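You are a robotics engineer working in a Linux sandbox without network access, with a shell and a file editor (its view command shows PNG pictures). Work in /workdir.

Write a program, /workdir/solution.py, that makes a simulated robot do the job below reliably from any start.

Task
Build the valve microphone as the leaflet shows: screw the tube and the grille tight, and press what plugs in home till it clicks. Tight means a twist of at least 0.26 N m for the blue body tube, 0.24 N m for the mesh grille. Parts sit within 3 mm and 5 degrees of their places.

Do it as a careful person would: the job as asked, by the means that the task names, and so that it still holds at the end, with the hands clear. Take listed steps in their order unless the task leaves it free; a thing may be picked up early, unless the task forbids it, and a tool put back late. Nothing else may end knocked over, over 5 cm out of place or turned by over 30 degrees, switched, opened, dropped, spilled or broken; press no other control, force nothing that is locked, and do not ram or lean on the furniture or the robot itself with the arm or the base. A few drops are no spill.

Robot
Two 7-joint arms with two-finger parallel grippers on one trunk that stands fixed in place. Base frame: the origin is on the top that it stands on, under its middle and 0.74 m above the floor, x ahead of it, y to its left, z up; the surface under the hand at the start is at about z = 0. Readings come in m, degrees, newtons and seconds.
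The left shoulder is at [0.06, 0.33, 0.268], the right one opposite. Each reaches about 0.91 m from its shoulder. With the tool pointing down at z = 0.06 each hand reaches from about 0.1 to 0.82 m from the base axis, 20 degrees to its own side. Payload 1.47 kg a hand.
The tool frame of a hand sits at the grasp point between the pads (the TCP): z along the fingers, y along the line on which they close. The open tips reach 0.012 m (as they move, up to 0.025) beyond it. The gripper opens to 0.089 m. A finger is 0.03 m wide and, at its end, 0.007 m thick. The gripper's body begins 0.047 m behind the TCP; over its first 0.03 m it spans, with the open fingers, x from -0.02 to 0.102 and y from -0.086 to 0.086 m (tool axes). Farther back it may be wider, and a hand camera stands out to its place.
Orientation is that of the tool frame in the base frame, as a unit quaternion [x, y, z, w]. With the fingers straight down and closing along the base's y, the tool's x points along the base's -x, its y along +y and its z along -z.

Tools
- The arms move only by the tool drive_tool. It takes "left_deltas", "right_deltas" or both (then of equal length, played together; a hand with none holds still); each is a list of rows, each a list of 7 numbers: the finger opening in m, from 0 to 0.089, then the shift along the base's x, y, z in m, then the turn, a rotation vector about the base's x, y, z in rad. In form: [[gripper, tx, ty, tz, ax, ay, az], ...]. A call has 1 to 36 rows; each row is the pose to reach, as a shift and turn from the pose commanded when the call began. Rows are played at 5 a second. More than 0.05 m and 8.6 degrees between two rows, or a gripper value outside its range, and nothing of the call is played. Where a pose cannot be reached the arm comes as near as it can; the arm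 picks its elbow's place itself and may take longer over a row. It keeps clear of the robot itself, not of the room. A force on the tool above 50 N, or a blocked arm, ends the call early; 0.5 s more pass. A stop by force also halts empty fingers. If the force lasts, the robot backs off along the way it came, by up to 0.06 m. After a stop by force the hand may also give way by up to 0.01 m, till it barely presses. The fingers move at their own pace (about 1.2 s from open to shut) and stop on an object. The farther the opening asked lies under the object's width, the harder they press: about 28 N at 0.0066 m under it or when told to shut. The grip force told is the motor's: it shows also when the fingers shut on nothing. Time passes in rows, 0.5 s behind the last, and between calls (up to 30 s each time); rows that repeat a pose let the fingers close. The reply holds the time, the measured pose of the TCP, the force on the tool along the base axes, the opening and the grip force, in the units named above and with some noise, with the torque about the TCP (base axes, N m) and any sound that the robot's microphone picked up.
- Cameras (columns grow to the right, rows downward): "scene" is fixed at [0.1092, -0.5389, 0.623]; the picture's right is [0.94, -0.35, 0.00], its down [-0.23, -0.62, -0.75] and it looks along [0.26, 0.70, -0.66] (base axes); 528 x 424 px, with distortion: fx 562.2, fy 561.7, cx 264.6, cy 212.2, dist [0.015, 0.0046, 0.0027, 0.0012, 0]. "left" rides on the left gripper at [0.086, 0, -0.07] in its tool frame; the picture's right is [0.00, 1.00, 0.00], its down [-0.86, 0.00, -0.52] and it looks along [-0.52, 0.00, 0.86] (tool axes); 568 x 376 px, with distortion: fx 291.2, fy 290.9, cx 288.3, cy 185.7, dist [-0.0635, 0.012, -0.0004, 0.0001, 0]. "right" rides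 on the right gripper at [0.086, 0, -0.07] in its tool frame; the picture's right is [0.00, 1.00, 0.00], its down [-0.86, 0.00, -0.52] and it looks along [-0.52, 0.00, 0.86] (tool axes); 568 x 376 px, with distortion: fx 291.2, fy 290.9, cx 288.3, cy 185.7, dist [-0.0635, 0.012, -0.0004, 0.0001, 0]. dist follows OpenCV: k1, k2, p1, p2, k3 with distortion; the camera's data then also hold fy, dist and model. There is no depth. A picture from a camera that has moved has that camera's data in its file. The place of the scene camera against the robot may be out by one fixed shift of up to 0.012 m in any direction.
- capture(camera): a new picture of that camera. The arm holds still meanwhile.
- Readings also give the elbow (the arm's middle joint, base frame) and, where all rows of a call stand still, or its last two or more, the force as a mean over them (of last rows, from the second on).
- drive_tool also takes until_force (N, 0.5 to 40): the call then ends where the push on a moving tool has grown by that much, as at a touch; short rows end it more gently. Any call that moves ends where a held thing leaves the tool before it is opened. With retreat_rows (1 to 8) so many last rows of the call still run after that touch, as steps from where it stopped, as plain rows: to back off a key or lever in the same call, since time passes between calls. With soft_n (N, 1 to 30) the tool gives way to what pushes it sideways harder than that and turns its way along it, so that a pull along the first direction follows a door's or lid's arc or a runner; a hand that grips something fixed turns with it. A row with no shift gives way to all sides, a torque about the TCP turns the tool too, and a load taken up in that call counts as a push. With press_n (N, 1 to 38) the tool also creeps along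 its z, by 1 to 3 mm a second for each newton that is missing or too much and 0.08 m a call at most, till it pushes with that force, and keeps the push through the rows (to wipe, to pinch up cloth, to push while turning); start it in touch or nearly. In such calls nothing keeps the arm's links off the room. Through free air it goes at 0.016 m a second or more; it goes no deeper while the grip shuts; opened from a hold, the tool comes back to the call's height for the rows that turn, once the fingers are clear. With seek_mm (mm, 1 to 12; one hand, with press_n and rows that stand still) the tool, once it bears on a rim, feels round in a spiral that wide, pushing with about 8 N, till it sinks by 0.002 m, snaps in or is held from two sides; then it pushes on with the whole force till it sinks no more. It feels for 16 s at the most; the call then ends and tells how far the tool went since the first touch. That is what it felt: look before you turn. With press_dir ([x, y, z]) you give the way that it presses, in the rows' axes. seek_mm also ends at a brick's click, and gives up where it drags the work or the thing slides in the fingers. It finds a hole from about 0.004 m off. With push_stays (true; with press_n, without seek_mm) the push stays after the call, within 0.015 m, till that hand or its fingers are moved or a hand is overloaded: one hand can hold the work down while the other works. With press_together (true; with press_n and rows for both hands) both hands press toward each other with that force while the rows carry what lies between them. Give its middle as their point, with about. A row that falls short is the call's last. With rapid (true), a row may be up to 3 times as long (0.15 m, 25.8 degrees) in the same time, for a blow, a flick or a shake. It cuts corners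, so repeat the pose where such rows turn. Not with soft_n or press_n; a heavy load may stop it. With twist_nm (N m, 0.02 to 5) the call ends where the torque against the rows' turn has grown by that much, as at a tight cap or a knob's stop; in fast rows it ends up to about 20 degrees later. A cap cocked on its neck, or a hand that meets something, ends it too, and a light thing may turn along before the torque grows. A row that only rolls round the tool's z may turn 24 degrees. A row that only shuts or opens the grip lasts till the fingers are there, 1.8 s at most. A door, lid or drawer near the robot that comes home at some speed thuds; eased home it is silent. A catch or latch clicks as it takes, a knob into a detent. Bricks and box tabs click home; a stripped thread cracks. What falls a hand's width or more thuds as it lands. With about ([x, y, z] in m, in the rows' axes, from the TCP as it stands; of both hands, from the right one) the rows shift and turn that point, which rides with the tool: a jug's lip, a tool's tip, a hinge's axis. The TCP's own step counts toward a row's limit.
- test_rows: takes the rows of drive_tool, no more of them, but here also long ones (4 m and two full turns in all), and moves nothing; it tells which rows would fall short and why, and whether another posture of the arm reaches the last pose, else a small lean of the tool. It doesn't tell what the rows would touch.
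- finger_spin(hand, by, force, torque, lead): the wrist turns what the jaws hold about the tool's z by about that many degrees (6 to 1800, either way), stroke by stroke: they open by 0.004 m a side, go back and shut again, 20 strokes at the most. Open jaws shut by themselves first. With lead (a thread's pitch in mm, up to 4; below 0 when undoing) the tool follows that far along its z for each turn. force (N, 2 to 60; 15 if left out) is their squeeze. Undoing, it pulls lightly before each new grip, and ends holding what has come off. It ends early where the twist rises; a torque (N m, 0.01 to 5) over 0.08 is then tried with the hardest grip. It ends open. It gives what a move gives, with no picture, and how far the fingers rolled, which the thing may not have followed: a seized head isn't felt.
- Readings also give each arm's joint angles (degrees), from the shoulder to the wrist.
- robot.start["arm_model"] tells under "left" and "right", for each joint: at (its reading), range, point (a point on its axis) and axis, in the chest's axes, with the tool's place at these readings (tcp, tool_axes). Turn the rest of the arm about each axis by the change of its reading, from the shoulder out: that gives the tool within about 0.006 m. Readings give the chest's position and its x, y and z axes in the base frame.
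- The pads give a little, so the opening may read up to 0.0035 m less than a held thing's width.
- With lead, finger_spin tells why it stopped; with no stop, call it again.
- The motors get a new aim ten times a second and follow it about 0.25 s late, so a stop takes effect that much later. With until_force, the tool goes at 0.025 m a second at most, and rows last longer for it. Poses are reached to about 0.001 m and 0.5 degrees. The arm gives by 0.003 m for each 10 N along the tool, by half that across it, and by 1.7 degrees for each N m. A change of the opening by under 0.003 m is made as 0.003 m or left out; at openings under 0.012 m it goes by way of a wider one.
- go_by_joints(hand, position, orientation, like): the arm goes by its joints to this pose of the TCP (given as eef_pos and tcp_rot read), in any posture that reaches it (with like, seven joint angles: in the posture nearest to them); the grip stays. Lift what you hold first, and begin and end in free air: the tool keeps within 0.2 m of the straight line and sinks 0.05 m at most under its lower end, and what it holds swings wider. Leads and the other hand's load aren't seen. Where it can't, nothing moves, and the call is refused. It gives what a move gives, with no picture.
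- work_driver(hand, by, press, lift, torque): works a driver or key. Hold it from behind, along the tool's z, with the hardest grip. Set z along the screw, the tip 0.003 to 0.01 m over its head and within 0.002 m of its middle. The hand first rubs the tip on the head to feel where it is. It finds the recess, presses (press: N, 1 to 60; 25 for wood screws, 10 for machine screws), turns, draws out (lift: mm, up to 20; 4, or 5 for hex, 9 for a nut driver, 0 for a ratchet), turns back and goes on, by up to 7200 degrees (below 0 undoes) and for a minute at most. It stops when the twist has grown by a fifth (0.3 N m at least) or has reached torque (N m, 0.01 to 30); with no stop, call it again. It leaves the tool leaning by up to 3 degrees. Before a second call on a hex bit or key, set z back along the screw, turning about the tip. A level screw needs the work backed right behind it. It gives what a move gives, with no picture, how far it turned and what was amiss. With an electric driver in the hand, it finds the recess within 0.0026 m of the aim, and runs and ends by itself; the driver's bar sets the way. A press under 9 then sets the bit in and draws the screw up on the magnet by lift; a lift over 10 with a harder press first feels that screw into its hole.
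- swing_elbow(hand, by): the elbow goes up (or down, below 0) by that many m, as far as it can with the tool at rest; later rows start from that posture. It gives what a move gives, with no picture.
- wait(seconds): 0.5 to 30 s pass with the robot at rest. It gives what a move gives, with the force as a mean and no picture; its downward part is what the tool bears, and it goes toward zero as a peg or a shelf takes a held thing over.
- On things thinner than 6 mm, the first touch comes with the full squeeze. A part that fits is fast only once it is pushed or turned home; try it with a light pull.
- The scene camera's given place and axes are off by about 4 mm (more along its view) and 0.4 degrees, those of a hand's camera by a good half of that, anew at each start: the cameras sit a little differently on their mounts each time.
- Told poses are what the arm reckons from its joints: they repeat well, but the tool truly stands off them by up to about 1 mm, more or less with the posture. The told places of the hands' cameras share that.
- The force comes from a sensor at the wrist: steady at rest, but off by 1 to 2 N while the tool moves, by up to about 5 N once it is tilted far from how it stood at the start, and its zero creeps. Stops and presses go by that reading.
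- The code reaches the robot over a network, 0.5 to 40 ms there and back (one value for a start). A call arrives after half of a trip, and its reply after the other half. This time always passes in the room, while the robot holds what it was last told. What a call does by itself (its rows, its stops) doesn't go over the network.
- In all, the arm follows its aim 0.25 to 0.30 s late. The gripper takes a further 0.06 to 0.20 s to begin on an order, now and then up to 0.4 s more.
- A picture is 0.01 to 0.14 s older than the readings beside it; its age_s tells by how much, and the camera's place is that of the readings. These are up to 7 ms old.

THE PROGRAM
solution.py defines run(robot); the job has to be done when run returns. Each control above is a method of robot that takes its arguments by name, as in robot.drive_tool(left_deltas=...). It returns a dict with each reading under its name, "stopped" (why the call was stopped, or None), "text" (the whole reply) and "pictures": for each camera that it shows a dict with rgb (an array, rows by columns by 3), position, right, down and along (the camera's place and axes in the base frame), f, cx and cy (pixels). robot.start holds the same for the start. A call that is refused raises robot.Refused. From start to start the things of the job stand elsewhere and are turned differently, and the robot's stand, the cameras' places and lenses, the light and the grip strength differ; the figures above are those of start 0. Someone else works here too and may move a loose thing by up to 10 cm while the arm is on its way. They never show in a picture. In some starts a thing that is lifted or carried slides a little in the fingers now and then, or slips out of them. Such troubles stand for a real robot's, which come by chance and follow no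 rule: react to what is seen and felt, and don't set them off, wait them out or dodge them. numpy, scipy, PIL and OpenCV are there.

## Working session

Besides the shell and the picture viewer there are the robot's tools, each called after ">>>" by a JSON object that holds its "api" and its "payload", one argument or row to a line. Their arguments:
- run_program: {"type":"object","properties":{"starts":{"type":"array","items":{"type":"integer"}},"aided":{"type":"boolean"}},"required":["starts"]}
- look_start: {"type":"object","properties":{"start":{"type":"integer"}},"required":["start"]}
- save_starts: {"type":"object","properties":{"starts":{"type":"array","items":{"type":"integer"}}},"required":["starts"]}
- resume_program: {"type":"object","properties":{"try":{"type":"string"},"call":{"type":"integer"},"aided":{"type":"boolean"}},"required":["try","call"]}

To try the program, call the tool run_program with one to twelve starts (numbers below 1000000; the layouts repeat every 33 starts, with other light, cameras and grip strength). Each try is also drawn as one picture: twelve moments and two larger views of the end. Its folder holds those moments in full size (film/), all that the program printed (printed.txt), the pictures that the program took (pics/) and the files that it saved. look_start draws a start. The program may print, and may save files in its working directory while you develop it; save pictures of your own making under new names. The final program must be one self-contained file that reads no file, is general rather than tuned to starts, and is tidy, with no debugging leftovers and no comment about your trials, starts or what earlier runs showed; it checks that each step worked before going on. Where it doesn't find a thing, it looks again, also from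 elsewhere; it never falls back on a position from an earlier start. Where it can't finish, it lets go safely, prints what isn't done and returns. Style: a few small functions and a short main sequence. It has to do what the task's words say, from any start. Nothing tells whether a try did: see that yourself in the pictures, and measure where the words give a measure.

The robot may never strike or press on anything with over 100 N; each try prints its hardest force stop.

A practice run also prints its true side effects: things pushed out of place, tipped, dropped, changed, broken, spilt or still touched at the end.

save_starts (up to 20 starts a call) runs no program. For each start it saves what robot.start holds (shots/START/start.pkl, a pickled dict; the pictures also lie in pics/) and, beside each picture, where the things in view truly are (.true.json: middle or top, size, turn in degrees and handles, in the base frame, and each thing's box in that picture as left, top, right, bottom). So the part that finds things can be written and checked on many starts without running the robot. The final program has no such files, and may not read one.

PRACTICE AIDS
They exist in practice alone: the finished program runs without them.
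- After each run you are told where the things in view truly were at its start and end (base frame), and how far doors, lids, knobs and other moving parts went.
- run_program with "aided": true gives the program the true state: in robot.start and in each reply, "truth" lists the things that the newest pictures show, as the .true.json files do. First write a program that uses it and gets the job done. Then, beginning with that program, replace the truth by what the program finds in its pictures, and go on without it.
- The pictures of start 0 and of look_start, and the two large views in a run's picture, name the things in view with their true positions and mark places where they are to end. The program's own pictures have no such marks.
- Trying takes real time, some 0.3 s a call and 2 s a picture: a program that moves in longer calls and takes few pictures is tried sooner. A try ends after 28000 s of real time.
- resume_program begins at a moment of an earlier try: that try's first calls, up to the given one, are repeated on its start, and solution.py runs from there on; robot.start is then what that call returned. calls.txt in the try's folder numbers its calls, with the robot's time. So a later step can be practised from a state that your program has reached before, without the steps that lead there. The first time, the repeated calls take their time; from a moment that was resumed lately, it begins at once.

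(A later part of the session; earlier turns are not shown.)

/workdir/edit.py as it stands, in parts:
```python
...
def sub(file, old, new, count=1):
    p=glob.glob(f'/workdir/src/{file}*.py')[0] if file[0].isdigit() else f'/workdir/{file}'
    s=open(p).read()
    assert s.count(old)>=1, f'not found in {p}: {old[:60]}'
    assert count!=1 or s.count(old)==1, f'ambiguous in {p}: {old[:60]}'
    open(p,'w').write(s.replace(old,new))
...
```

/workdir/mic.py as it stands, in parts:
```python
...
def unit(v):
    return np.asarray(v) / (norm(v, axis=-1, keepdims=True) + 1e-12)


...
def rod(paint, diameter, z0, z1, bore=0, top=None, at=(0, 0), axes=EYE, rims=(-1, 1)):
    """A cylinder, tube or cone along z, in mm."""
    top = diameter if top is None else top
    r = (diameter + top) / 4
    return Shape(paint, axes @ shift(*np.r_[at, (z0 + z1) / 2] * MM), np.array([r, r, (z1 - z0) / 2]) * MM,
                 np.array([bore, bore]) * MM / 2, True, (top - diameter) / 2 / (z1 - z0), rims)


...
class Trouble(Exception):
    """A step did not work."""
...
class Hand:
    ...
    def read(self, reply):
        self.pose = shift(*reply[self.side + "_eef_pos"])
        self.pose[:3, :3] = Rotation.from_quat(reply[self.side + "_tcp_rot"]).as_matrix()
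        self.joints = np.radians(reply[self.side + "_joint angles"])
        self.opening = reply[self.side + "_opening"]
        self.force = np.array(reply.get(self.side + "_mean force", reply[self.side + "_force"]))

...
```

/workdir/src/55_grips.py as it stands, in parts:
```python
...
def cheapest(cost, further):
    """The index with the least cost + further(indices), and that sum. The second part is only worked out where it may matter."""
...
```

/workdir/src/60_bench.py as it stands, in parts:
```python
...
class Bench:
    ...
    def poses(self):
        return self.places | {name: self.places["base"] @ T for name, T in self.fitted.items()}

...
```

View /workdir/v/a.png

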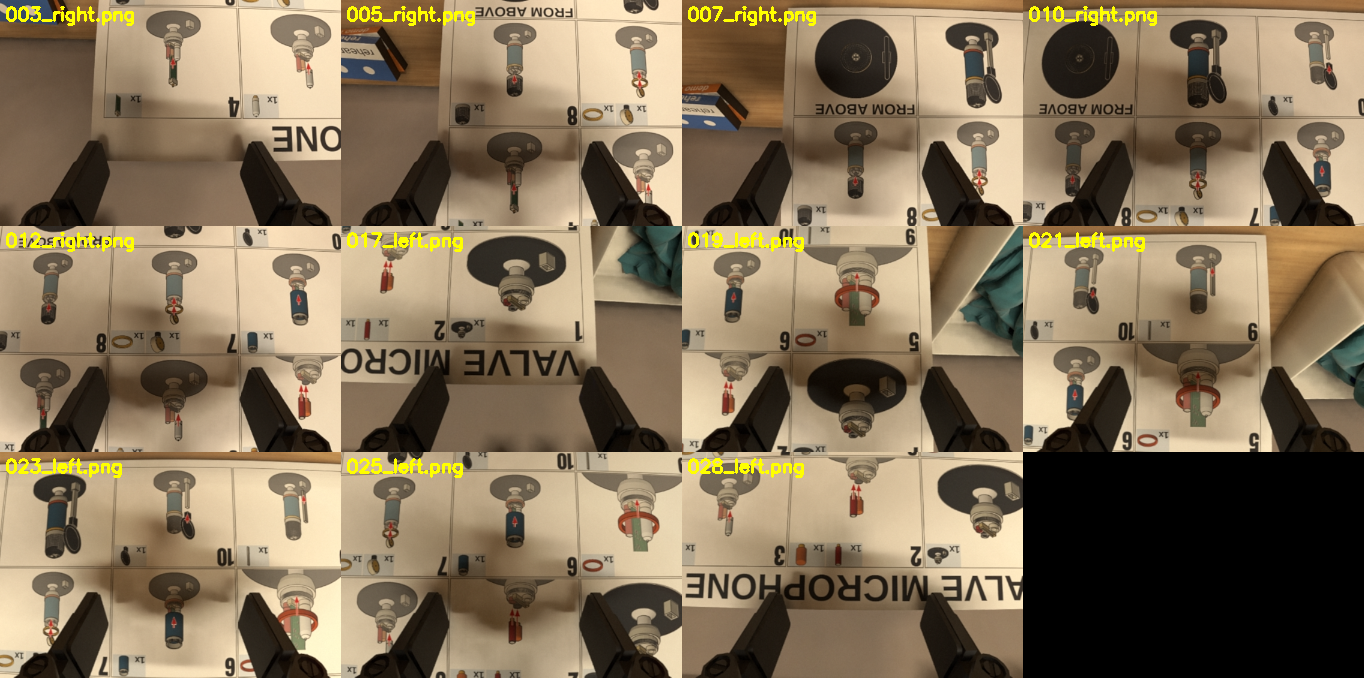

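>>> {"api": "run_program", "payload": {
  "starts": [212,213,214,215,216,217,218,219,220,221,228,230]
}}

```text
start 212: the program ran to its end; ended at 2365 s after 1418 calls; force stops 0; side effects: none; picture: runs/044_start212/film.png
truly, at the start (base frame, m): microphone base middle [0.25, -0.037, 0.042], turned -24.0 degrees; rubber ring middle [0.414, 0.07, 0.009], turned -178.0 degrees; brass ring middle [0.25, -0.23, 0.013], turned -90.0 degrees; copper transformer middle [0.256, 0.152, 0.016], turned 143.0 degrees; red capacitor middle [0.295, 0.261, 0.015], turned -176.0 degrees; glass valve middle [0.257, 0.272, 0.017], turned 16.0 degrees; circuit board middle [0.396, 0.131, 0.013], turned -24.0 degrees; blue body tube middle [0.395, -0.241, 0.035], turned -90.0 degrees; gold capsule middle [0.301, -0.328, 0.015], turned -87.0 degrees; mesh grille middle [0.298, -0.497, 0.033], turned -112.0 degrees; metal post middle [0.37, -0.297, 0.072], turned -90.0 degrees; pop screen middle [0.37, -0.38, 0.062], turned -90.0 degrees; purple parts board middle [0.31, -0.305, 0.017], turned -90.0 degrees; microphone leaflet middle [0.616, -0.111, 0.133], turned -90.0 degrees; cassette case middle [0.663, -0.404, 0.026], turned -93.0 degrees; beige parts board middle [0.31, 0.185, 0.011], turned -90.0 degrees
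truly, at the end (base frame, m): microphone base middle [0.25, -0.035, 0.042], turned -27.0 degrees; rubber ring middle [0.25, -0.036, 0.065], turned -116.0 degrees; brass ring middle [0.25, -0.036, 0.152], turned 131.0 degrees; blue body tube middle [0.25, -0.035, 0.117], turned -71.0 degrees; mesh grille middle [0.25, -0.035, 0.189], turned 152.0 degrees; metal post middle [0.224, -0.085, 0.077], turned 152.0 degrees; pop screen middle [0.224, -0.085, 0.177], turned 154.0 degrees; grey basket middle [0.225, 0.672, 0.035], turned -90.0 degrees; stage towel middle [0.11, 0.655, 0.027], its own corners [[0.086, 0.719, 0.007], [0.243, 0.678, 0.015], [0.226, 0.546, 0.007], [0.01, 0.564, 0.06]], 35% lying open
capacitor: the fingers did not close on the capacitor as they should
capacitor: the fingers did not close on the capacitor as they should
capacitor: the fingers did not close on the capacitor as they should

start 213: the program ran to its end; ended at 1871 s after 1144 calls; force stops 0; side effects: none; picture: runs/044_start213/film.png
truly, at the start (base frame, m): microphone base middle [0.239, -0.035, 0.042], turned 68.0 degrees; rubber ring middle [0.396, 0.229, 0.013], turned -179.0 degrees; brass ring middle [0.256, -0.21, 0.013], turned -74.0 degrees; copper transformer middle [0.327, 0.157, 0.016], turned 158.0 degrees; red capacitor middle [0.372, 0.066, 0.005], turned -120.0 degrees; glass valve middle [0.248, 0.335, 0.008], turned 45.0 degrees; circuit board middle [0.418, 0.14, 0.011], turned -128.0 degrees; blue body tube middle [0.366, -0.207, 0.035], turned -6.0 degrees; gold capsule middle [0.247, -0.419, 0.015], turned -102.0 degrees; mesh grille middle [0.317, -0.321, 0.036], turned 85.0 degrees; metal post middle [0.37, -0.297,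 0.072], turned -90.0 degrees; pop screen middle [0.37, -0.38, 0.062], turned -90.0 degrees; beige parts board middle [0.31, 0.185, 0.011], turned -90.0 degrees; microphone leaflet middle [0.62, -0.026, 0.133], turned -89.0 degrees; purple parts board middle [0.31, -0.305, 0.017], turned -90.0 degrees; teal t-shirt middle [0.614, 0.432, 0.048], its own corners (two of the hem, then the upper outer ends) [[0.52, 0.424, 0.008], [0.625, 0.451, 0.006], [0.533, 0.303, 0.016], [0.545, 0.492, 0.005]], the middle of its top edge [0.724, 0.4, 0.009], 12% lying open
truly, at the end (base frame, m): microphone base middle [0.239, -0.036, 0.042], turned 68.0 degrees; rubber ring middle [0.24, -0.036, 0.065], turned 157.0 degrees; brass ring middle [0.239, -0.035, 0.152], turned -25.0 degrees; blue body tube middle [0.239, -0.036, 0.117], turned 108.0 degrees; mesh grille middle [0.239, -0.036, 0.189], turned -58.0 degrees; metal post middle [0.292, -0.057, 0.077], turned -110.0 degrees; pop screen middle [0.292, -0.057, 0.177], turned -110.0 degrees; yellow sock middle [0.353, 0.59, 0.021], its own corners (two of the hem, then the upper outer ends) [[0.286, 0.566, 0.005], [0.371, 0.555, 0.026], [0.366, 0.604, 0.006], [0.381, 0.649, 0.009]], the middle of its top edge [0.325, 0.622, 0.03], 32% lying open; grey basket middle [0.225, 0.672, 0.035], turned -90.0 degrees; red t-shirt middle [0.626, 0.684, 0.05], its own corners (two of the hem, then the upper outer ends) [[0.725, 0.64, 0.006], [0.692, 0.659, 0.005], [0.723, 0.723, 0.034], [0.722, 0.709, 0.008]], the middle of its top edge [0.567, 0.705, 0.083], 12% lying open

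start 214: the program ran to its end; ended at 1741 s after 1044 calls; force stops 0; side effects: none; picture: runs/044_start214/film.png
truly, at the start (base frame, m): microphone base middle [0.365, -0.037, 0.042], turned -17.0 degrees; rubber ring middle [0.417, 0.246, 0.013], turned 129.0 degrees; brass ring middle [0.282, -0.192, 0.013], turned -163.0 degrees; copper transformer middle [0.301, 0.171, 0.016], turned -29.0 degrees; red capacitor middle [0.3, 0.205, 0.014], turned -34.0 degrees; glass valve middle [0.262, 0.275, 0.017], turned -128.0 degrees; circuit board middle [0.428, 0.137, 0.01], turned 66.0 degrees; blue body tube middle [0.379, -0.189, 0.035], turned -136.0 degrees; gold capsule middle [0.268, -0.474, 0.006], turned 102.0 degrees; mesh grille middle [0.317, -0.386, 0.036], turned -98.0 degrees; metal post middle [0.37, -0.297, 0.072], turned -90.0 degrees; pop screen middle [0.37, -0.38, 0.062], turned -90.0 degrees; beige parts board middle [0.317, 0.19, 0.011], turned -88.0 degrees; microphone leaflet middle [0.613, -0.05, 0.133], turned -91.0 degrees; purple parts board middle [0.31, -0.305, 0.017], turned -90.0 degrees
truly, at the end (base frame, m): microphone base middle [0.364, -0.037, 0.042], turned -17.0 degrees; rubber ring middle [0.364, -0.037, 0.065], turned -48.0 degrees; brass ring middle [0.365, -0.038, 0.152], turned -94.0 degrees; blue body tube middle [0.364, -0.037, 0.117], turned 114.0 degrees; mesh grille middle [0.364, -0.037, 0.189], turned 67.0 degrees; metal post middle [0.348, -0.09, 0.077], turned 163.0 degrees; pop screen middle [0.348, -0.09, 0.177], turned -17.0 degrees

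start 215: the program ran to its end; ended at 2006 s after 1268 calls; force stops 0; side effects: none; picture: runs/044_start215/film.png
truly, at the start (base frame, m): microphone base middle [0.292, -0.052, 0.042], turned -87.0 degrees; rubber ring middle [0.213, 0.087, 0.01], turned -75.0 degrees; brass ring middle [0.332, -0.177, 0.012], turned 82.0 degrees; copper transformer middle [0.311, 0.164, 0.016], turned -92.0 degrees; red capacitor middle [0.415, 0.032, 0.006], turned 130.0 degrees; glass valve middle [0.266, 0.341, 0.008], turned 178.0 degrees; circuit board middle [0.306, 0.255, 0.013], turned 49.0 degrees; blue body tube middle [0.42, -0.048, 0.026], turned 65.0 degrees; gold capsule middle [0.307, -0.385, 0.015], turned 23.0 degrees; mesh grille middle [0.25, -0.385, 0.042], turned -90.0 degrees; metal post middle [0.37, -0.297, 0.072], turned -90.0 degrees; pop screen middle [0.37, -0.38, 0.062], turned -90.0 degrees; beige parts board middle [0.31, 0.185, 0.011], turned -90.0 degrees; microphone leaflet middle [0.596, -0.041, 0.133], turned -90.0 degrees; purple parts board middle [0.31, -0.305, 0.017], turned -90.0 degrees; teal t-shirt middle [0.614, 0.433, 0.048], its own corners (two of the hem, then the upper outer ends) [[0.52, 0.424, 0.008], [0.624, 0.452, 0.006], [0.533, 0.304, 0.016], [0.545, 0.492, 0.005]], the middle of its top edge [0.724, 0.4, 0.009], 12% lying open
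truly, at the end (base frame, m): microphone base middle [0.29, -0.052, 0.042], turned -88.0 degrees; rubber ring middle [0.29, -0.053, 0.065], turned 144.0 degrees; brass ring middle [0.29, -0.052, 0.152], turned -146.0 degrees; blue body tube middle [0.29, -0.052, 0.117], turned 51.0 degrees; mesh grille middle [0.29, -0.052, 0.189], turned -78.0 degrees; metal post middle [0.234, -0.055, 0.077], turned 93.0 degrees; pop screen middle [0.234, -0.055, 0.177], turned 95.0 degrees; yellow sock middle [0.353, 0.591, 0.021], its own corners (two of the hem, then the upper outer ends) [[0.285, 0.566, 0.005], [0.371, 0.555, 0.026], [0.366, 0.604, 0.006], [0.38, 0.649, 0.009]], the middle of its top edge [0.324, 0.622, 0.03], 32% lying open; grey basket middle [0.225, 0.672, 0.035], turned -90.0 degrees; stage towel middle [0.109, 0.655, 0.027], its own corners [[0.086, 0.719, 0.007], [0.243, 0.678, 0.015], [0.226, 0.546, 0.007], [0.01, 0.564, 0.06]], 35% lying open; red t-shirt middle [0.626, 0.684, 0.05], its own corners (two of the hem, then the upper outer ends) [[0.724, 0.641, 0.006], [0.692, 0.66, 0.005], [0.722, 0.724, 0.034], [0.722, 0.709, 0.008]], the middle of its top edge [0.567, 0.705, 0.083], 12% lying open
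circuit board: the circuit board slipped from the fingers

start 216: the program ran to its end; ended at 2070 s after 1273 calls; force stops 0; side effects: none; picture: runs/044_start216/film.png
truly, at the start (base frame, m): microphone base middle [0.359, -0.158, 0.042], turned -23.0 degrees; rubber ring middle [0.408, -0.008, 0.01], turned 81.0 degrees; brass ring middle [0.325, -0.333, 0.013], turned 30.0 degrees; red capacitor middle [0.186, 0.031, 0.005], turned 136.0 degrees; glass valve middle [0.263, 0.209, 0.008], turned 161.0 degrees; circuit board middle [0.23, 0.028, 0.016], turned -33.0 degrees; blue body tube middle [0.431, -0.309, 0.031], turned -47.0 degrees; gold capsule middle [0.25, -0.41, 0.03], turned -90.0 degrees; mesh grille middle [0.331, -0.46, 0.035], turned 10.0 degrees; metal post middle [0.37, -0.397, 0.072], turned -90.0 degrees; pop screen middle [0.37, -0.48, 0.062], turned -90.0 degrees; microphone leaflet middle [0.613, -0.128, 0.133], turned -90.0 degrees; purple parts board middle [0.31, -0.405, 0.017], turned -90.0 degrees; beige parts board middle [0.31, 0.085, 0.011], turned -90.0 degrees; cassette case middle [0.663, -0.504, 0.026], turned -93.0 degrees; cassette case middle [0.665, -0.5, 0.009], turned -84.0 degrees
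truly, at the end (base frame, m): microphone base middle [0.358, -0.158, 0.042], turned -24.0 degrees; rubber ring middle [0.357, -0.158, 0.065], turned -140.0 degrees; brass ring middle [0.358, -0.159, 0.152], turned -153.0 degrees; blue body tube middle [0.358, -0.158, 0.117], turned 62.0 degrees; mesh grille middle [0.358, -0.158, 0.189], turned 26.0 degrees; metal post middle [0.335, -0.21, 0.077], turned 156.0 degrees; pop screen middle [0.335, -0.21, 0.177], turned -23.0 degrees; yellow sock middle [0.354, 0.642, 0.026], its own corners (two of the hem, then the upper outer ends) [[0.314, 0.597, 0.005], [0.361, 0.682, 0.015], [0.341, 0.706, 0.006], [0.399, 0.685, 0.01]], the middle of its top edge [0.377, 0.608, 0.023], 28% lying open; grey basket middle [0.225, 0.572, 0.035], turned -90.0 degrees; yellow sock middle [0.353, 0.491, 0.021], its own corners (two of the hem, then the upper outer ends) [[0.285, 0.466, 0.005], [0.371, 0.455, 0.026], [0.366, 0.504, 0.006], [0.38, 0.549, 0.009]], the middle of its top edge [0.324, 0.522, 0.03], 32% lying open; stage towel middle [0.109, 0.555, 0.027], its own corners [[0.086, 0.619, 0.007], [0.243, 0.578, 0.015], [0.226, 0.446, 0.007], [0.01, 0.464, 0.06]], 35% lying open; red t-shirt middle [0.626, 0.584, 0.05], its own corners (two of the hem, then the upper outer ends) [[0.724, 0.541, 0.006], [0.692, 0.56, 0.005], [0.722, 0.624, 0.034], [0.722, 0.609, 0.008]], the middle of its top edge [0.567, 0.605, 0.083], 12% lying open
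rubber ring: no hand reaches the rubber ring

start 217: the program ran to its end; ended at 2091 s after 1287 calls; force stops 0; side effects: none; picture: runs/044_start217/film.png
truly, at the start (base frame, m): microphone base middle [0.245, 0.218, 0.042], turned -95.0 degrees; rubber ring middle [0.384, 0.459, 0.013], turned 24.0 degrees; brass ring middle [0.233, 0.08, 0.01], turned -154.0 degrees; copper transformer middle [0.29, 0.541, 0.012], turned 99.0 degrees; red capacitor middle [0.198, 0.371, 0.006], turned -91.0 degrees; glass valve middle [0.245, 0.592, 0.008], turned 156.0 degrees; circuit board middle [0.369, 0.515, 0.013], turned 81.0 degrees; blue body tube middle [0.333, 0.065, 0.035], turned 64.0 degrees; gold capsule middle [0.32, -0.164, 0.015], turned -161.0 degrees; mesh grille middle [0.284, -0.078, 0.036], turned -91.0 degrees; metal post middle [0.37, -0.047, 0.072], turned -90.0 degrees; pop screen middle [0.37, -0.13, 0.062], turned -90.0 degrees; microphone leaflet middle [0.594, 0.212, 0.133], turned -79.0 degrees; beige parts board middle [0.327, 0.43, 0.011], turned -86.0 degrees; purple parts board middle [0.31, -0.055, 0.017], turned -90.0 degrees; cassette case middle [0.663, -0.154, 0.026], turned -93.0 degrees
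truly, at the end (base frame, m): microphone base middle [0.276, 0.218, 0.042], turned -95.0 degrees; rubber ring middle [0.276, 0.218, 0.065], turned 47.0 degrees; brass ring middle [0.276, 0.217, 0.152], turned 54.0 degrees; blue body tube middle [0.276, 0.218, 0.117], turned -60.0 degrees; mesh grille middle [0.276, 0.218, 0.189], turned -119.0 degrees; metal post middle [0.22, 0.222, 0.077], turned 84.0 degrees; pop screen middle [0.22, 0.222, 0.177], turned 86.0 degrees; beige parts board middle [0.327, 0.43, 0.011], turned -86.0 degrees
capacitor: the fingers did not close on the capacitor as they should

start 218: the program ran to its end; ended at 1803 s after 1111 calls; force stops 0; side effects: none; picture: runs/044_start218/film.png
truly, at the start (base frame, m): microphone base middle [0.212, 0.221, 0.042], turned 175.0 degrees; rubber ring middle [0.305, 0.51, 0.013], turned 83.0 degrees; brass ring middle [0.362, 0.115, 0.004], turned 11.0 degrees; copper transformer middle [0.308, 0.422, 0.016], turned 83.0 degrees; red capacitor middle [0.316, 0.341, 0.014], turned 104.0 degrees; circuit board middle [0.376, 0.494, 0.009], turned 147.0 degrees; blue body tube middle [0.203, 0.064, 0.035], turned 15.0 degrees; gold capsule middle [0.282, -0.128, 0.015], turned 168.0 degrees; mesh grille middle [0.2, -0.135, 0.042], turned -90.0 degrees; metal post middle [0.32, -0.047, 0.072], turned -90.0 degrees; pop screen middle [0.32, -0.13, 0.062], turned -90.0 degrees; microphone leaflet middle [0.556, 0.21, 0.133], turned -86.0 degrees; purple parts board middle [0.26, -0.055, 0.017], turned -90.0 degrees; beige parts board middle [0.26, 0.435, 0.011], turned -90.0 degrees; teal t-shirt middle [0.564, 0.682, 0.048], its own corners (two of the hem,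 then the upper outer ends) [[0.47, 0.674, 0.008], [0.575, 0.701, 0.006], [0.484, 0.553, 0.016], [0.495, 0.742, 0.005]], the middle of its top edge [0.675, 0.65, 0.009], 12% lying open; cassette case middle [0.613, -0.154, 0.026], turned -93.0 degrees
truly, at the end (base frame, m): microphone base middle [0.244, 0.22, 0.042], turned 177.0 degrees; rubber ring middle [0.245, 0.219, 0.065], turned -123.0 degrees; brass ring middle [0.244, 0.22, 0.152], turned 92.0 degrees; blue body tube middle [0.244, 0.22, 0.117], turned 129.0 degrees; mesh grille middle [0.244, 0.22, 0.189], turned 71.0 degrees; metal post middle [0.247, 0.276, 0.077], turned -2.0 degrees; pop screen middle [0.247, 0.276, 0.177], turned 177.0 degrees; teal t-shirt middle [0.564, 0.682, 0.048], its own corners (two of the hem, then the upper outer ends) [[0.47, 0.674, 0.008], [0.575, 0.701, 0.006], [0.484, 0.553, 0.016], [0.495, 0.742, 0.005]], the middle of its top edge [0.675, 0.65, 0.009], 12% lying open; cream basket middle [0.572, 0.8, 0.04], turned -90.0 degrees; grey basket middle [0.175, 0.922, 0.035], turned -90.0 degrees; yellow sock middle [0.304, 0.992, 0.026], its own corners (two of the hem, then the upper outer ends) [[0.264, 0.947, 0.005], [0.311, 1.032, 0.015], [0.292, 1.055, 0.006], [0.349, 1.034, 0.01]], the middle of its top edge [0.328, 0.958, 0.023], 28% lying open; red t-shirt middle [0.576, 0.934, 0.05], its own corners (two of the hem, then the upper outer ends) [[0.675, 0.891, 0.006], [0.643, 0.909, 0.005], [0.673, 0.973, 0.034], [0.672, 0.959, 0.008]], the middle of its top edge [0.517, 0.955, 0.083], 12% lying open; beige parts board middle [0.26, 0.438, 0.011], turned -90.0 degrees; stage towel middle [0.06, 0.905, 0.027], its own corners [[0.036, 0.969, 0.007], [0.193, 0.928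, 0.015], [0.176, 0.796, 0.007], [-0.04, 0.815, 0.06]], 35% lying open

start 219: the program ran to its end; ended at 2039 s after 1236 calls; force stops 0; side effects: none; picture: runs/044_start219/film.png
truly, at the start (base frame, m): microphone base middle [0.275, -0.139, 0.042], turned -93.0 degrees; rubber ring middle [0.398, 0.029, 0.013], turned -156.0 degrees; brass ring middle [0.422, -0.169, 0.004], turned 61.0 degrees; copper transformer middle [0.365, 0.179, 0.016], turned -46.0 degrees; red capacitor middle [0.335, 0.025, 0.014], turned -33.0 degrees; circuit board middle [0.424, 0.113, 0.008], turned 174.0 degrees; blue body tube middle [0.343, -0.304, 0.035], turned 111.0 degrees; gold capsule middle [0.305, -0.569, 0.006], turned -119.0 degrees; mesh grille middle [0.301, -0.418, 0.036], turned 110.0 degrees; metal post middle [0.37, -0.397, 0.072], turned -90.0 degrees; pop screen middle [0.37, -0.48, 0.062], turned -90.0 degrees; beige parts board middle [0.31, 0.085, 0.011], turned -90.0 degrees; microphone leaflet middle [0.594, -0.072, 0.133], turned -87.0 degrees; purple parts board middle [0.31, -0.405, 0.017], turned -90.0 degrees; cassette case middle [0.663, -0.504, 0.026], turned -93.0 degrees; cassette case middle [0.665, -0.5, 0.009], turned -84.0 degrees
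truly, at the end (base frame, m): microphone base middle [0.274, -0.136, 0.042], turned -96.0 degrees; rubber ring middle [0.273, -0.136, 0.065], turned 112.0 degrees; brass ring middle [0.274, -0.137, 0.152], turned -148.0 degrees; blue body tube middle [0.274, -0.136, 0.117], turned 58.0 degrees; mesh grille middle [0.274, -0.136, 0.189], turned -14.0 degrees; metal post middle [0.218, -0.13, 0.077], turned 84.0 degrees; pop screen middle [0.218, -0.13, 0.177], turned -96.0 degrees; grey basket middle [0.225, 0.572, 0.035], turned -90.0 degrees; stage towel middle [0.11, 0.555, 0.027], its own corners [[0.086, 0.619, 0.007], [0.243, 0.578, 0.015], [0.226, 0.446, 0.007], [0.01, 0.464, 0.06]], 35% lying open; red t-shirt middle [0.626, 0.584, 0.05], its own corners (two of the hem, then the upper outer ends) [[0.725, 0.54, 0.006], [0.692, 0.559, 0.005], [0.723, 0.623, 0.034], [0.722, 0.609, 0.008]], the middle of its top edge [0.567, 0.605, 0.083], 12% lying open

start 220: the program ran to its end; ended at 1816 s after 1105 calls; force stops 0; side effects: none; picture: runs/044_start220/film.png
truly, at the start (base frame, m): microphone base middle [0.256, -0.055, 0.042], turned -136.0 degrees; rubber ring middle [0.35, 0.248, 0.013], turned 56.0 degrees; brass ring middle [0.25, -0.23, 0.013], turned -90.0 degrees; copper transformer middle [0.321, 0.083, 0.016], turned 101.0 degrees; red capacitor middle [0.284, 0.151, 0.014], turned 91.0 degrees; glass valve middle [0.267, 0.327, 0.008], turned 62.0 degrees; circuit board middle [0.365, 0.195, 0.018], turned -2.0 degrees; blue body tube middle [0.501, -0.25, 0.025], turned 173.0 degrees; gold capsule middle [0.305, -0.368, 0.015], turned 158.0 degrees; mesh grille middle [0.29, -0.479, 0.027], turned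 -165.0 degrees; metal post middle [0.37, -0.297, 0.072], turned -90.0 degrees; pop screen middle [0.37, -0.38, 0.062], turned -90.0 degrees; purple parts board middle [0.31, -0.305, 0.017], turned -90.0 degrees; microphone leaflet middle [0.626, -0.109, 0.133], turned -93.0 degrees; beige parts board middle [0.31, 0.185, 0.011], turned -90.0 degrees; cassette case middle [0.663, -0.404, 0.026], turned -93.0 degrees
truly, at the end (base frame, m): microphone base middle [0.254, -0.054, 0.042], turned -138.0 degrees; rubber ring middle [0.253, -0.053, 0.065], turned 32.0 degrees; brass ring middle [0.255, -0.054, 0.152], turned 107.0 degrees; blue body tube middle [0.254, -0.054, 0.117], turned -140.0 degrees; mesh grille middle [0.254, -0.054, 0.189], turned 46.0 degrees; metal post middle [0.216, -0.012, 0.077], turned 42.0 degrees; pop screen middle [0.216, -0.012, 0.177], turned 42.0 degrees; grey basket middle [0.225, 0.672, 0.035], turned -90.0 degrees; stage towel middle [0.11, 0.655, 0.027], its own corners [[0.086, 0.719, 0.007], [0.243, 0.678, 0.015], [0.226, 0.546, 0.007], [0.01, 0.564, 0.06]], 35% lying open

start 221: the program ran to its end; ended at 1801 s after 1131 calls; force stops 0; side effects: none; picture: runs/044_start221/film.png
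truly, at the start (base frame, m): microphone base middle [0.204, -0.111, 0.042], turned -171.0 degrees; rubber ring middle [0.293, 0.149, 0.013], turned -117.0 degrees; brass ring middle [0.247, -0.289, 0.013], turned -15.0 degrees; copper transformer middle [0.357, -0.01, 0.007], turned -37.0 degrees; red capacitor middle [0.413, 0.168, 0.006], turned -120.0 degrees; glass valve middle [0.2, 0.195, 0.037], turned -90.0 degrees; circuit board middle [0.237, 0.068, 0.013], turned -4.0 degrees; blue body tube middle [0.348, -0.241, 0.035], turned 76.0 degrees; gold capsule middle [0.223, -0.381, 0.015], turned 56.0 degrees; mesh grille middle [0.239, -0.526, 0.027], turned -93.0 degrees; metal post middle [0.32, -0.347, 0.072], turned -90.0 degrees; pop screen middle [0.32, -0.43, 0.062], turned -90.0 degrees; microphone leaflet middle [0.541, -0.106, 0.133], turned -79.0 degrees; purple parts board middle [0.26, -0.355, 0.017], turned -90.0 degrees; beige parts board middle [0.26, 0.135, 0.011], turned -90.0 degrees; cassette case middle [0.613, -0.454, 0.026], turned -93.0 degrees
truly, at the end (base frame, m): microphone base middle [0.237, -0.111, 0.042], turned 180.0 degrees; rubber ring middle [0.237, -0.111, 0.065], turned 103.0 degrees; brass ring middle [0.237, -0.111, 0.152], turned -21.0 degrees; blue body tube middle [0.237, -0.111, 0.117], turned 41.0 degrees; mesh grille middle [0.237, -0.111, 0.189], turned 17.0 degrees; metal post middle [0.237, -0.055, 0.077], turned -1.0 degrees; pop screen middle [0.237, -0.055, 0.177], turned -2.0 degrees; yellow sock middle [0.304, 0.692, 0.026], its own corners (two of the hem, then the upper outer ends) [[0.264, 0.647, 0.005], [0.311, 0.732, 0.015], [0.291, 0.756, 0.006], [0.349, 0.735, 0.01]], the middle of its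 top edge [0.327, 0.658, 0.023], 28% lying open; yellow sock middle [0.303, 0.541, 0.021], its own corners (two of the hem, then the upper outer ends) [[0.235, 0.516, 0.005], [0.321, 0.505, 0.026], [0.316, 0.554, 0.006], [0.33, 0.599, 0.009]], the middle of its top edge [0.274, 0.572, 0.03], 32% lying open; grey basket middle [0.175, 0.622, 0.035], turned -90.0 degrees; stage towel middle [0.059, 0.605, 0.027], its own corners [[0.036, 0.669, 0.007], [0.193, 0.628, 0.015], [0.176, 0.496, 0.007], [-0.04, 0.514, 0.06]], 35% lying open; cassette case middle [0.61, -0.61, 0.009], turned -102.0 degrees

start 228: the program ran to its end; ended at 1909 s after 1171 calls; force stops 0; side effects: none; picture: runs/044_start228/film.png
truly, at the start (base frame, m): microphone base middle [0.218, 0.199, 0.042], turned -150.0 degrees; rubber ring middle [0.331, 0.446, 0.013], turned -152.0 degrees; brass ring middle [0.25, 0.02, 0.013], turned -90.0 degrees; copper transformer middle [0.286, 0.361, 0.016], turned 144.0 degrees; red capacitor middle [0.285, 0.329, 0.014], turned -140.0 degrees; glass valve middle [0.272, 0.559, 0.008], turned -29.0 degrees; circuit board middle [0.404, 0.485, 0.012], turned -60.0 degrees; blue body tube middle [0.411, 0.037, 0.035], turned -133.0 degrees; gold capsule middle [0.324, -0.225, 0.006], turned -128.0 degrees; mesh grille middle [0.288, -0.127, 0.036], turned 143.0 degrees; metal post middle [0.37, -0.047, 0.072], turned -90.0 degrees; pop screen middle [0.37, -0.13, 0.062], turned -90.0 degrees; beige parts board middle [0.31, 0.435, 0.011], turned -90.0 degrees; purple parts board middle [0.31, -0.055, 0.017], turned -90.0 degrees; microphone leaflet middle [0.627, 0.188, 0.133], turned -92.0 degrees; teal t-shirt middle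 [0.614, 0.682, 0.048], its own corners (two of the hem, then the upper outer ends) [[0.52, 0.674, 0.008], [0.625, 0.701, 0.006], [0.534, 0.553, 0.016], [0.545, 0.742, 0.005]], the middle of its top edge [0.725, 0.65, 0.009], 12% lying open
truly, at the end (base frame, m): microphone base middle [0.232, 0.199, 0.042], turned -152.0 degrees; rubber ring middle [0.232, 0.199, 0.065], turned 161.0 degrees; brass ring middle [0.232, 0.2, 0.152], turned 35.0 degrees; blue body tube middle [0.232, 0.199, 0.117], turned -104.0 degrees; mesh grille middle [0.232, 0.199, 0.189], turned 173.0 degrees; metal post middle [0.206, 0.248, 0.077], turned -151.0 degrees; pop screen middle [0.206, 0.248, 0.177], turned -151.0 degrees; yellow sock middle [0.353, 0.84, 0.021], its own corners (two of the hem, then the upper outer ends) [[0.286, 0.816, 0.005], [0.371, 0.805, 0.026], [0.366, 0.854, 0.006], [0.381, 0.899, 0.009]], the middle of its top edge [0.325, 0.872, 0.03], 32% lying open; grey basket middle [0.225, 0.922, 0.035], turned -90.0 degrees; teal t-shirt middle [0.614, 0.682, 0.048], its own corners (two of the hem, then the upper outer ends) [[0.52, 0.674, 0.008], [0.625, 0.701, 0.006], [0.534, 0.553, 0.016], [0.545, 0.742, 0.005]], the middle of its top edge [0.725, 0.65, 0.009], 12% lying open; yellow sock middle [0.354, 0.992, 0.026], its own corners (two of the hem, then the upper outer ends) [[0.314, 0.947, 0.005], [0.361, 1.032, 0.015], [0.342, 1.055, 0.006], [0.399, 1.034, 0.01]], the middle of its top edge [0.378, 0.958, 0.023], 28% lying open; cream basket middle [0.622, 0.8, 0.04], turned -90.0 degrees; beige parts board middle [0.31, 0.435, 0.011], turned -90.0 degrees

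start 230: the program ran to its end; ended at 1915 s after 1105 calls; force stops 0; side effects: none; picture: runs/044_start230/film.png
truly, at the start (base frame, m): microphone base middle [0.208, 0.212, 0.042], turned -173.0 degrees; rubber ring middle [0.367, 0.524, 0.01], turned -24.0 degrees; brass ring middle [0.2, 0.02, 0.013], turned -90.0 degrees; copper transformer middle [0.269, 0.429, 0.016], turned 127.0 degrees; red capacitor middle [0.272, 0.549, 0.005], turned 85.0 degrees; glass valve middle [0.152, 0.582, 0.008], turned -76.0 degrees; circuit board middle [0.351, 0.395, 0.013], turned -34.0 degrees; blue body tube middle [0.335, 0.057, 0.035], turned 162.0 degrees; gold capsule middle [0.227, -0.076, 0.015], turned -170.0 degrees; mesh grille middle [0.2, -0.135, 0.042], turned -90.0 degrees; metal post middle [0.32, -0.047, 0.072], turned -90.0 degrees; pop screen middle [0.32, -0.13, 0.062], turned -90.0 degrees; microphone leaflet middle [0.527, 0.208, 0.133], turned -95.0 degrees; beige parts board middle [0.26, 0.435, 0.011], turned -90.0 degrees; teal t-shirt middle [0.564, 0.682, 0.048], its own corners (two of the hem, then the upper outer ends) [[0.47, 0.674, 0.008], [0.575, 0.701, 0.006], [0.484, 0.553, 0.016], [0.495, 0.742, 0.005]], the middle of its top edge [0.675, 0.65, 0.009], 12% lying open; cassette case middle [0.613, -0.154, 0.026], turned -93.0 degrees
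truly, at the end (base frame, m): microphone base middle [0.208, 0.174, 0.042], turned -177.0 degrees; rubber ring middle [0.208, 0.174, 0.065], turned 166.0 degrees; brass ring middle [0.209, 0.174, 0.152], turned 12.0 degrees; blue body tube middle [0.208, 0.174, 0.117], turned 166.0 degrees; mesh grille middle [0.208, 0.174, 0.189], turned 24.0 degrees; metal post middle [0.206, 0.229, 0.077], turned 2.0 degrees; pop screen middle [0.206, 0.229, 0.177], turned -178.0 degrees; teal t-shirt middle [0.564, 0.682, 0.048], its own corners (two of the hem, then the upper outer ends) [[0.47, 0.674, 0.008], [0.575, 0.701, 0.006], [0.484, 0.553, 0.016], [0.495, 0.742, 0.005]], the middle of its top edge [0.675, 0.65, 0.009], 12% lying open; cream basket middle [0.572, 0.8, 0.04], turned -90.0 degrees; grey basket middle [0.175, 0.922, 0.035], turned -90.0 degrees; beige parts board middle [0.26, 0.435, 0.011], turned -90.0 degrees
```

```bash
cd /workdir; export OMP_NUM_THREADS=1; cp -r src src_ctx12a; cp solution.py solution_24of24.py; grep -n "cheapest(" src/*.py | cut -c1-190; awk 'length>150' final_solution.py | wc -l; awk 'length>140' final_solution.py | wc -l; cat src/00_head.py; grep -n "note(\|checkpoint(" src/70_taking.py src/80_fitting.py src/90_main.py | wc -l; sed -n '/^def hand_over/,/^def sight_load/p' src/70_taking.py; sed -n '/^def best_slide/,$p' src/80_fitting.py; sed -n '/^def persist/,$p' src/90_main.py
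```

```text
src/55_grips.py:144:def cheapest(cost, further):
src/60_bench.py:238:        best, _ = cheapest(10 * norm(rays, axis=1) + wish(unit(rays)) + 0.6 * poses[:, 2, 2], further)
src/70_taking.py:74:        best, least = cheapest(cost + turning + onward, lambda k: bench.effort(hand, poses[k], openings[k], (0, 0.015, 0.04, 0.08), [name]))
src/70_taking.py:120:    best, _ = cheapest(3 * crowding(room[:, None], 0.08) + 3 * np.abs(ground[:, 1]), efforts)
src/70_taking.py:216:    choices = [(*cheapest(cost, lambda k: sum(bench.effort(hand, shift(*moved) @ poses[k], SHUT, (0.002, 0.02, 0.05), [name], way=UP)
src/70_taking.py:281:    grasp = grasps[cheapest(np.array([g.cost + fitting[g.kind] - 1 for g in grasps]), lambda k: [closeness(grasps[i]) for i in k])[0]]
src/70_taking.py:293:    best, _ = cheapest(12 * spots[:, 2, 3] + 3 * np.abs(spots[:, 1, 3]), efforts)
src/80_fitting.py:230:    return slides[cheapest(cost, lambda k: [hardship(bench, slides[i] @ bench.places["base"]) for i in k])[0]]
1
12
"""Builds the valve microphone of the leaflet."""
from collections import namedtuple
from copy import copy
from functools import cache, partial
from itertools import product

import cv2
import numpy as np
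from numpy.linalg import inv, norm
from scipy.ndimage import distance_transform_edt, gaussian_filter
from scipy.spatial import KDTree
from scipy.spatial.transform import Rotation

29
def hand_over(bench, giver, fitting):
    """Passes a part to the other hand, which takes it by its top end, and gives that hand."""
    taker, name = giver.other, giver.load
    if is_round(name):
        giver.held = frame(giver.held[:3, 3], giver.held[:3, 2], UP if abs(giver.held[2, 2]) < 0.8 else EYE[0, :3])
    elif inv(giver.held)[2, 3] > 0.06:  # the post is alike at both ends, so the free one serves as its top
        giver.held = giver.held @ shift(z=0.125) @ turn("x", 180)
    part, grasps = giver.held, top_grasps(name)
    solid = Solid(gripper(giver.opening) + gripper(giver.loosened(0.01)))

    def closeness(grasp):
        points, margin = cloud(round(grasp.opening / MM))
        room = solid.distance(apply(part @ grasp.pose, points))
        return crowding(room[None] + 0.001, margin)[0] + 1 - (part @ grasp.pose)[2, 0]

    grasp = grasps[cheapest(np.array([g.cost + fitting[g.kind] - 1 for g in grasps]), lambda k: [closeness(grasps[i]) for i in k])[0]]
    between = part @ grasp.pose
    pair = frame(between[:3, 3], UP - between[:3, 2], UP + between[:3, 2] + 0.01 * between[:3, 0])
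    spots = np.array([shift(x, y, z) @ turn("z", bearing) @ frame([0, 0, 0], [0, -giver.sign, 0], -UP) @ turn("z", lean) @ inv(pair)
                      for x, y, z, bearing, lean in product((0.26, 0.32, 0.38), np.arange(-0.16, 0.25, 0.08), (0.09, 0.13, 0.17, 0.22),
                                                            (-30, 0, 30), (0, -30, 30))])

    def efforts(k):
        return (bench.effort(giver, spots[k], giver.opening, (0, 0.03, 0.06), spare=0.025)
                + bench.effort(taker, spots[k] @ between, grasp.opening, (0, 0.03, 0.06, 0.1), spare=0.025)
                + crowding(bench.room(giver, apply(spots[k] @ part, surface(name)[0][::20])), 0.04))

    best, _ = cheapest(12 * spots[:, 2, 3] + 3 * np.abs(spots[:, 1, 3]), efforts)
    note("hand over", name, closeness(grasp), grasp.kind, _, spots[best][:3, 3])
    bench.travel(giver, spots[best])
    taker.set_grip(grasp.opening)
    own, views = giver.look(), []
    feel_load(giver, [own])
    for back in (0.08, 0.025):
        bench.travel(taker, giver.pose @ giver.held @ grasp.pose, back)
        views.append(taker.look())
    T = sight_load(giver, own, views)
    bench.travel(taker, T @ grasp.pose, 0.015)
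    taker.take(name, T, grasp)
    giver.release(0.01)
    giver.glide(giver.pose @ shift(z=-0.06))
    feel_load(taker, [taker.look()])
    bench.park(giver)
    return taker


def sight_load(holder, own, views):
def best_slide(bench):
    """The shift of the base that makes fitting easiest, and keeps its foot clear of all else."""
    things = Solid(bench.shapes(["base", *bench.fitted]))
    slides = np.array([turn("z", bearing) @ shift(x=length) @ turn("z", -bearing) for length in (0.02, 0.038) for bearing in range(-90, 91, 30)])
    feet = apply(slides @ bench.places["base"], skin(SHAPES["base"][0], 0.005)).reshape(-1, 3)
    room = np.minimum(things.distance(feet), bench.clutter.distance(feet)).reshape(len(slides), -1)
    cost = 2 * crowding(room, 0.015) + 20 * norm(slides[:, :3, 3], axis=1)
    return slides[cheapest(cost, lambda k: [hardship(bench, slides[i] @ bench.places["base"]) for i in k])[0]]


def slide_base(bench, slide):
    """Takes the base by its head, if a hand gets at that, and slides it over the table."""
    grasps = [g for g in top_grasps("base") if g.opening > g.width + 0.01]
    poses, opening = bench.places["base"] @ np.array([g.pose for g in grasps]), grasps[0].opening
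    costs = [bench.effort(hand, poses, opening, (0, 0.06)) + bench.effort(hand, slide @ poses, opening, (0, 0.06), ["base", *bench.fitted])
             + [g.cost for g in grasps] for hand in bench.hands]
    side, best = np.unravel_index(np.argmin(costs), np.shape(costs))
    note("slide", slide[:2, 3] / MM, hardship(bench, slide @ bench.places["base"]), np.min(costs, axis=1), grasps[best].kind)
    if costs[side][best] < NEVER:
        hand = bench.hands[side]
        straddle(bench, hand, grasps[best].pose, opening)
        start = hand.pose
        hand.set_grip(grasps[best].width - 0.011)
        hand.move(slide @ start, 0.002, until_force=25)
        hand.release(0.012)
        bench.places["base"] = bench.judged = shift(*(hand.pose - start)[:2, 3]) @ bench.places["base"]
        bench.rise(hand)
        find_base(bench, hand)


def make_room(bench):
    """Slides the base a little where it is found too close to the robot for some part to be fitted with ease."""
    if norm((bench.places["base"] - bench.judged)[:2, 3]) > 0.015 and not any(hand.load for hand in bench.hands):
        if len(bench.hands[0].mishaps) < 3 and len(bench.fitted) < 4 and hardship(bench, bench.places["base"]) > 4:
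            slide_base(bench, best_slide(bench))
        bench.judged = bench.places["base"]
def persist(bench, step, name):
    """Takes a step; after each mishap it draws back, surveys the table anew and tries again. Tells whether the step got done."""
    for attempt in range(ATTEMPTS):
        try:
            if attempt:
                draw_back(bench, keep=attempt % 3 > 0)
            if attempt or not bench.places:
                take_stock(bench)
            step(bench, name)
        except Trouble as trouble:
            print(f"{name}: {trouble}")
            for hand in bench.hands:
                hand.mishaps.append(hand.aim)
            note("TROUBLE", trouble)
        else:
            for hand in bench.hands:
                hand.mishaps.clear()
            return True
    return False


def run(robot):
    bench = Bench(robot)
    steps = [(step, name) for name in SEATS for step in ([fit_part, tighten] if name in THREADED else [fit_part])]
    while steps and persist(bench, *steps[0]):
        steps.pop(0)
    persist(bench, stand_clear, "hands")
    if steps:
        print("not done:", ", ".join(f"{'tightening' if step is tighten else 'fitting'} the {name}" for step, name in steps))
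```

```bash
cd /workdir; cat runs/044_start212/pics/0{17,27}_right.json 2>/dev/null | head -c 900; ls runs/044_start212/pics | sed -n 7,10p; awk 'length>150 {print FILENAME": "FNR": "$0}' src/*.py
```

```text
018_right.json
018_right.png
028_right.json
028_right.png
src/20_parts.py: 18:     "grille": [rod("steel", 54.2, 0, 13.5, 46.9), rod("void", 46.9, 13, 13.5, rims=()), rod("mesh", 53, 13.5, 46, rims=()), rod("mesh", 53, 46, 55, top=50, rims=()),
src/80_fitting.py: 69:     note("relate", hand.load, found, x[:3] / MM, np.degrees(x[3:6]), (stand(x) - bench.places["base"])[:3, 3] / MM, np.degrees(x[9:12]), x[12:15] / MM, part(x) @ hand.held)
```

```bash
cd /workdir; export OMP_NUM_THREADS=1; python - <<'EOF'
from edit import sub
sub('00', '"""Builds the valve microphone of the leaflet."""', '''"""Builds the valve microphone of the leaflet.

The hand cameras find the parts by fitting models of them to the pictures. Each part is taken, passed to the other hand if
it lay on its side, held true over its place under both cameras, and felt in. Plugs are pressed till they click, and threads
are turned till they are tight. After a mishap the table is surveyed anew and the step is taken again.
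"""''')
sub('20', 'rod("mesh", 53, 13.5, 46, rims=()), rod("mesh", 53, 46, 55, top=50, rims=()),\n               rod("mesh", 50, 55, 62, top=38.6, rims=()), rod("mesh", 38.6, 62, 66, top=14, rims=())],',
    'rod("mesh", 53, 13.5, 46, rims=()),\n               rod("mesh", 53, 46, 55, top=50, rims=()), rod("mesh", 50, 55, 62, top=38.6, rims=()),\n               rod("mesh", 38.6, 62, 66, top=14, rims=())],')
s = open('src/55_grips.py').read().rstrip('\n') + '''


def choose(options, cost, further, trouble):
    """The cheapest of the options. If none will do, that is the trouble."""
    best, _ = cheapest(cost, further)
    if best is None:
        raise Trouble(trouble)
    return options[best]
'''
open('src/55_grips.py', 'w').write(s + '\n')
sub('60', '''        best, _ = cheapest(10 * norm(rays, axis=1) + wish(unit(rays)) + 0.6 * poses[:, 2, 2], further)
        if best is None:
            raise Trouble(f"the {hand.side} camera finds no place to look from")
''', '''        cost = 10 * norm(rays, axis=1) + wish(unit(rays)) + 0.6 * poses[:, 2, 2]
''')
s = open('src/60_bench.py').read()
print(s[s.index('cost = 10 * norm(rays'):][:500])
EOF
tail -c 200 src_ctx12a/55_grips.py | cat -A | tail -4; cat build.py
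```

```text
cost = 10 * norm(rays, axis=1) + wish(unit(rays)) + 0.6 * poses[:, 2, 2]
        note("vantage", hand.side, _, cameras[best, :3, 3] - middle, screen.hides(sights, cameras[best, :3, 3]).mean())
        self.travel(hand, poses[best])


def backed(poses, back, way=None):
    """Tool poses drawn back along their own z, or else along the given way."""
    return poses @ shift(z=-back) if way is None else shift(*back * np.asarray(way)) @ poses

        total = cost[chunk] + further(chunk)$
        if total.min() < least:$
            best, least = chunk[total.argmin()], total.min()$
    return best, least$
import glob
open('/workdir/mic.py','w').write(''.join(open(f).read() for f in sorted(glob.glob('/workdir/src/*.py'))).rstrip()+'\n')
```

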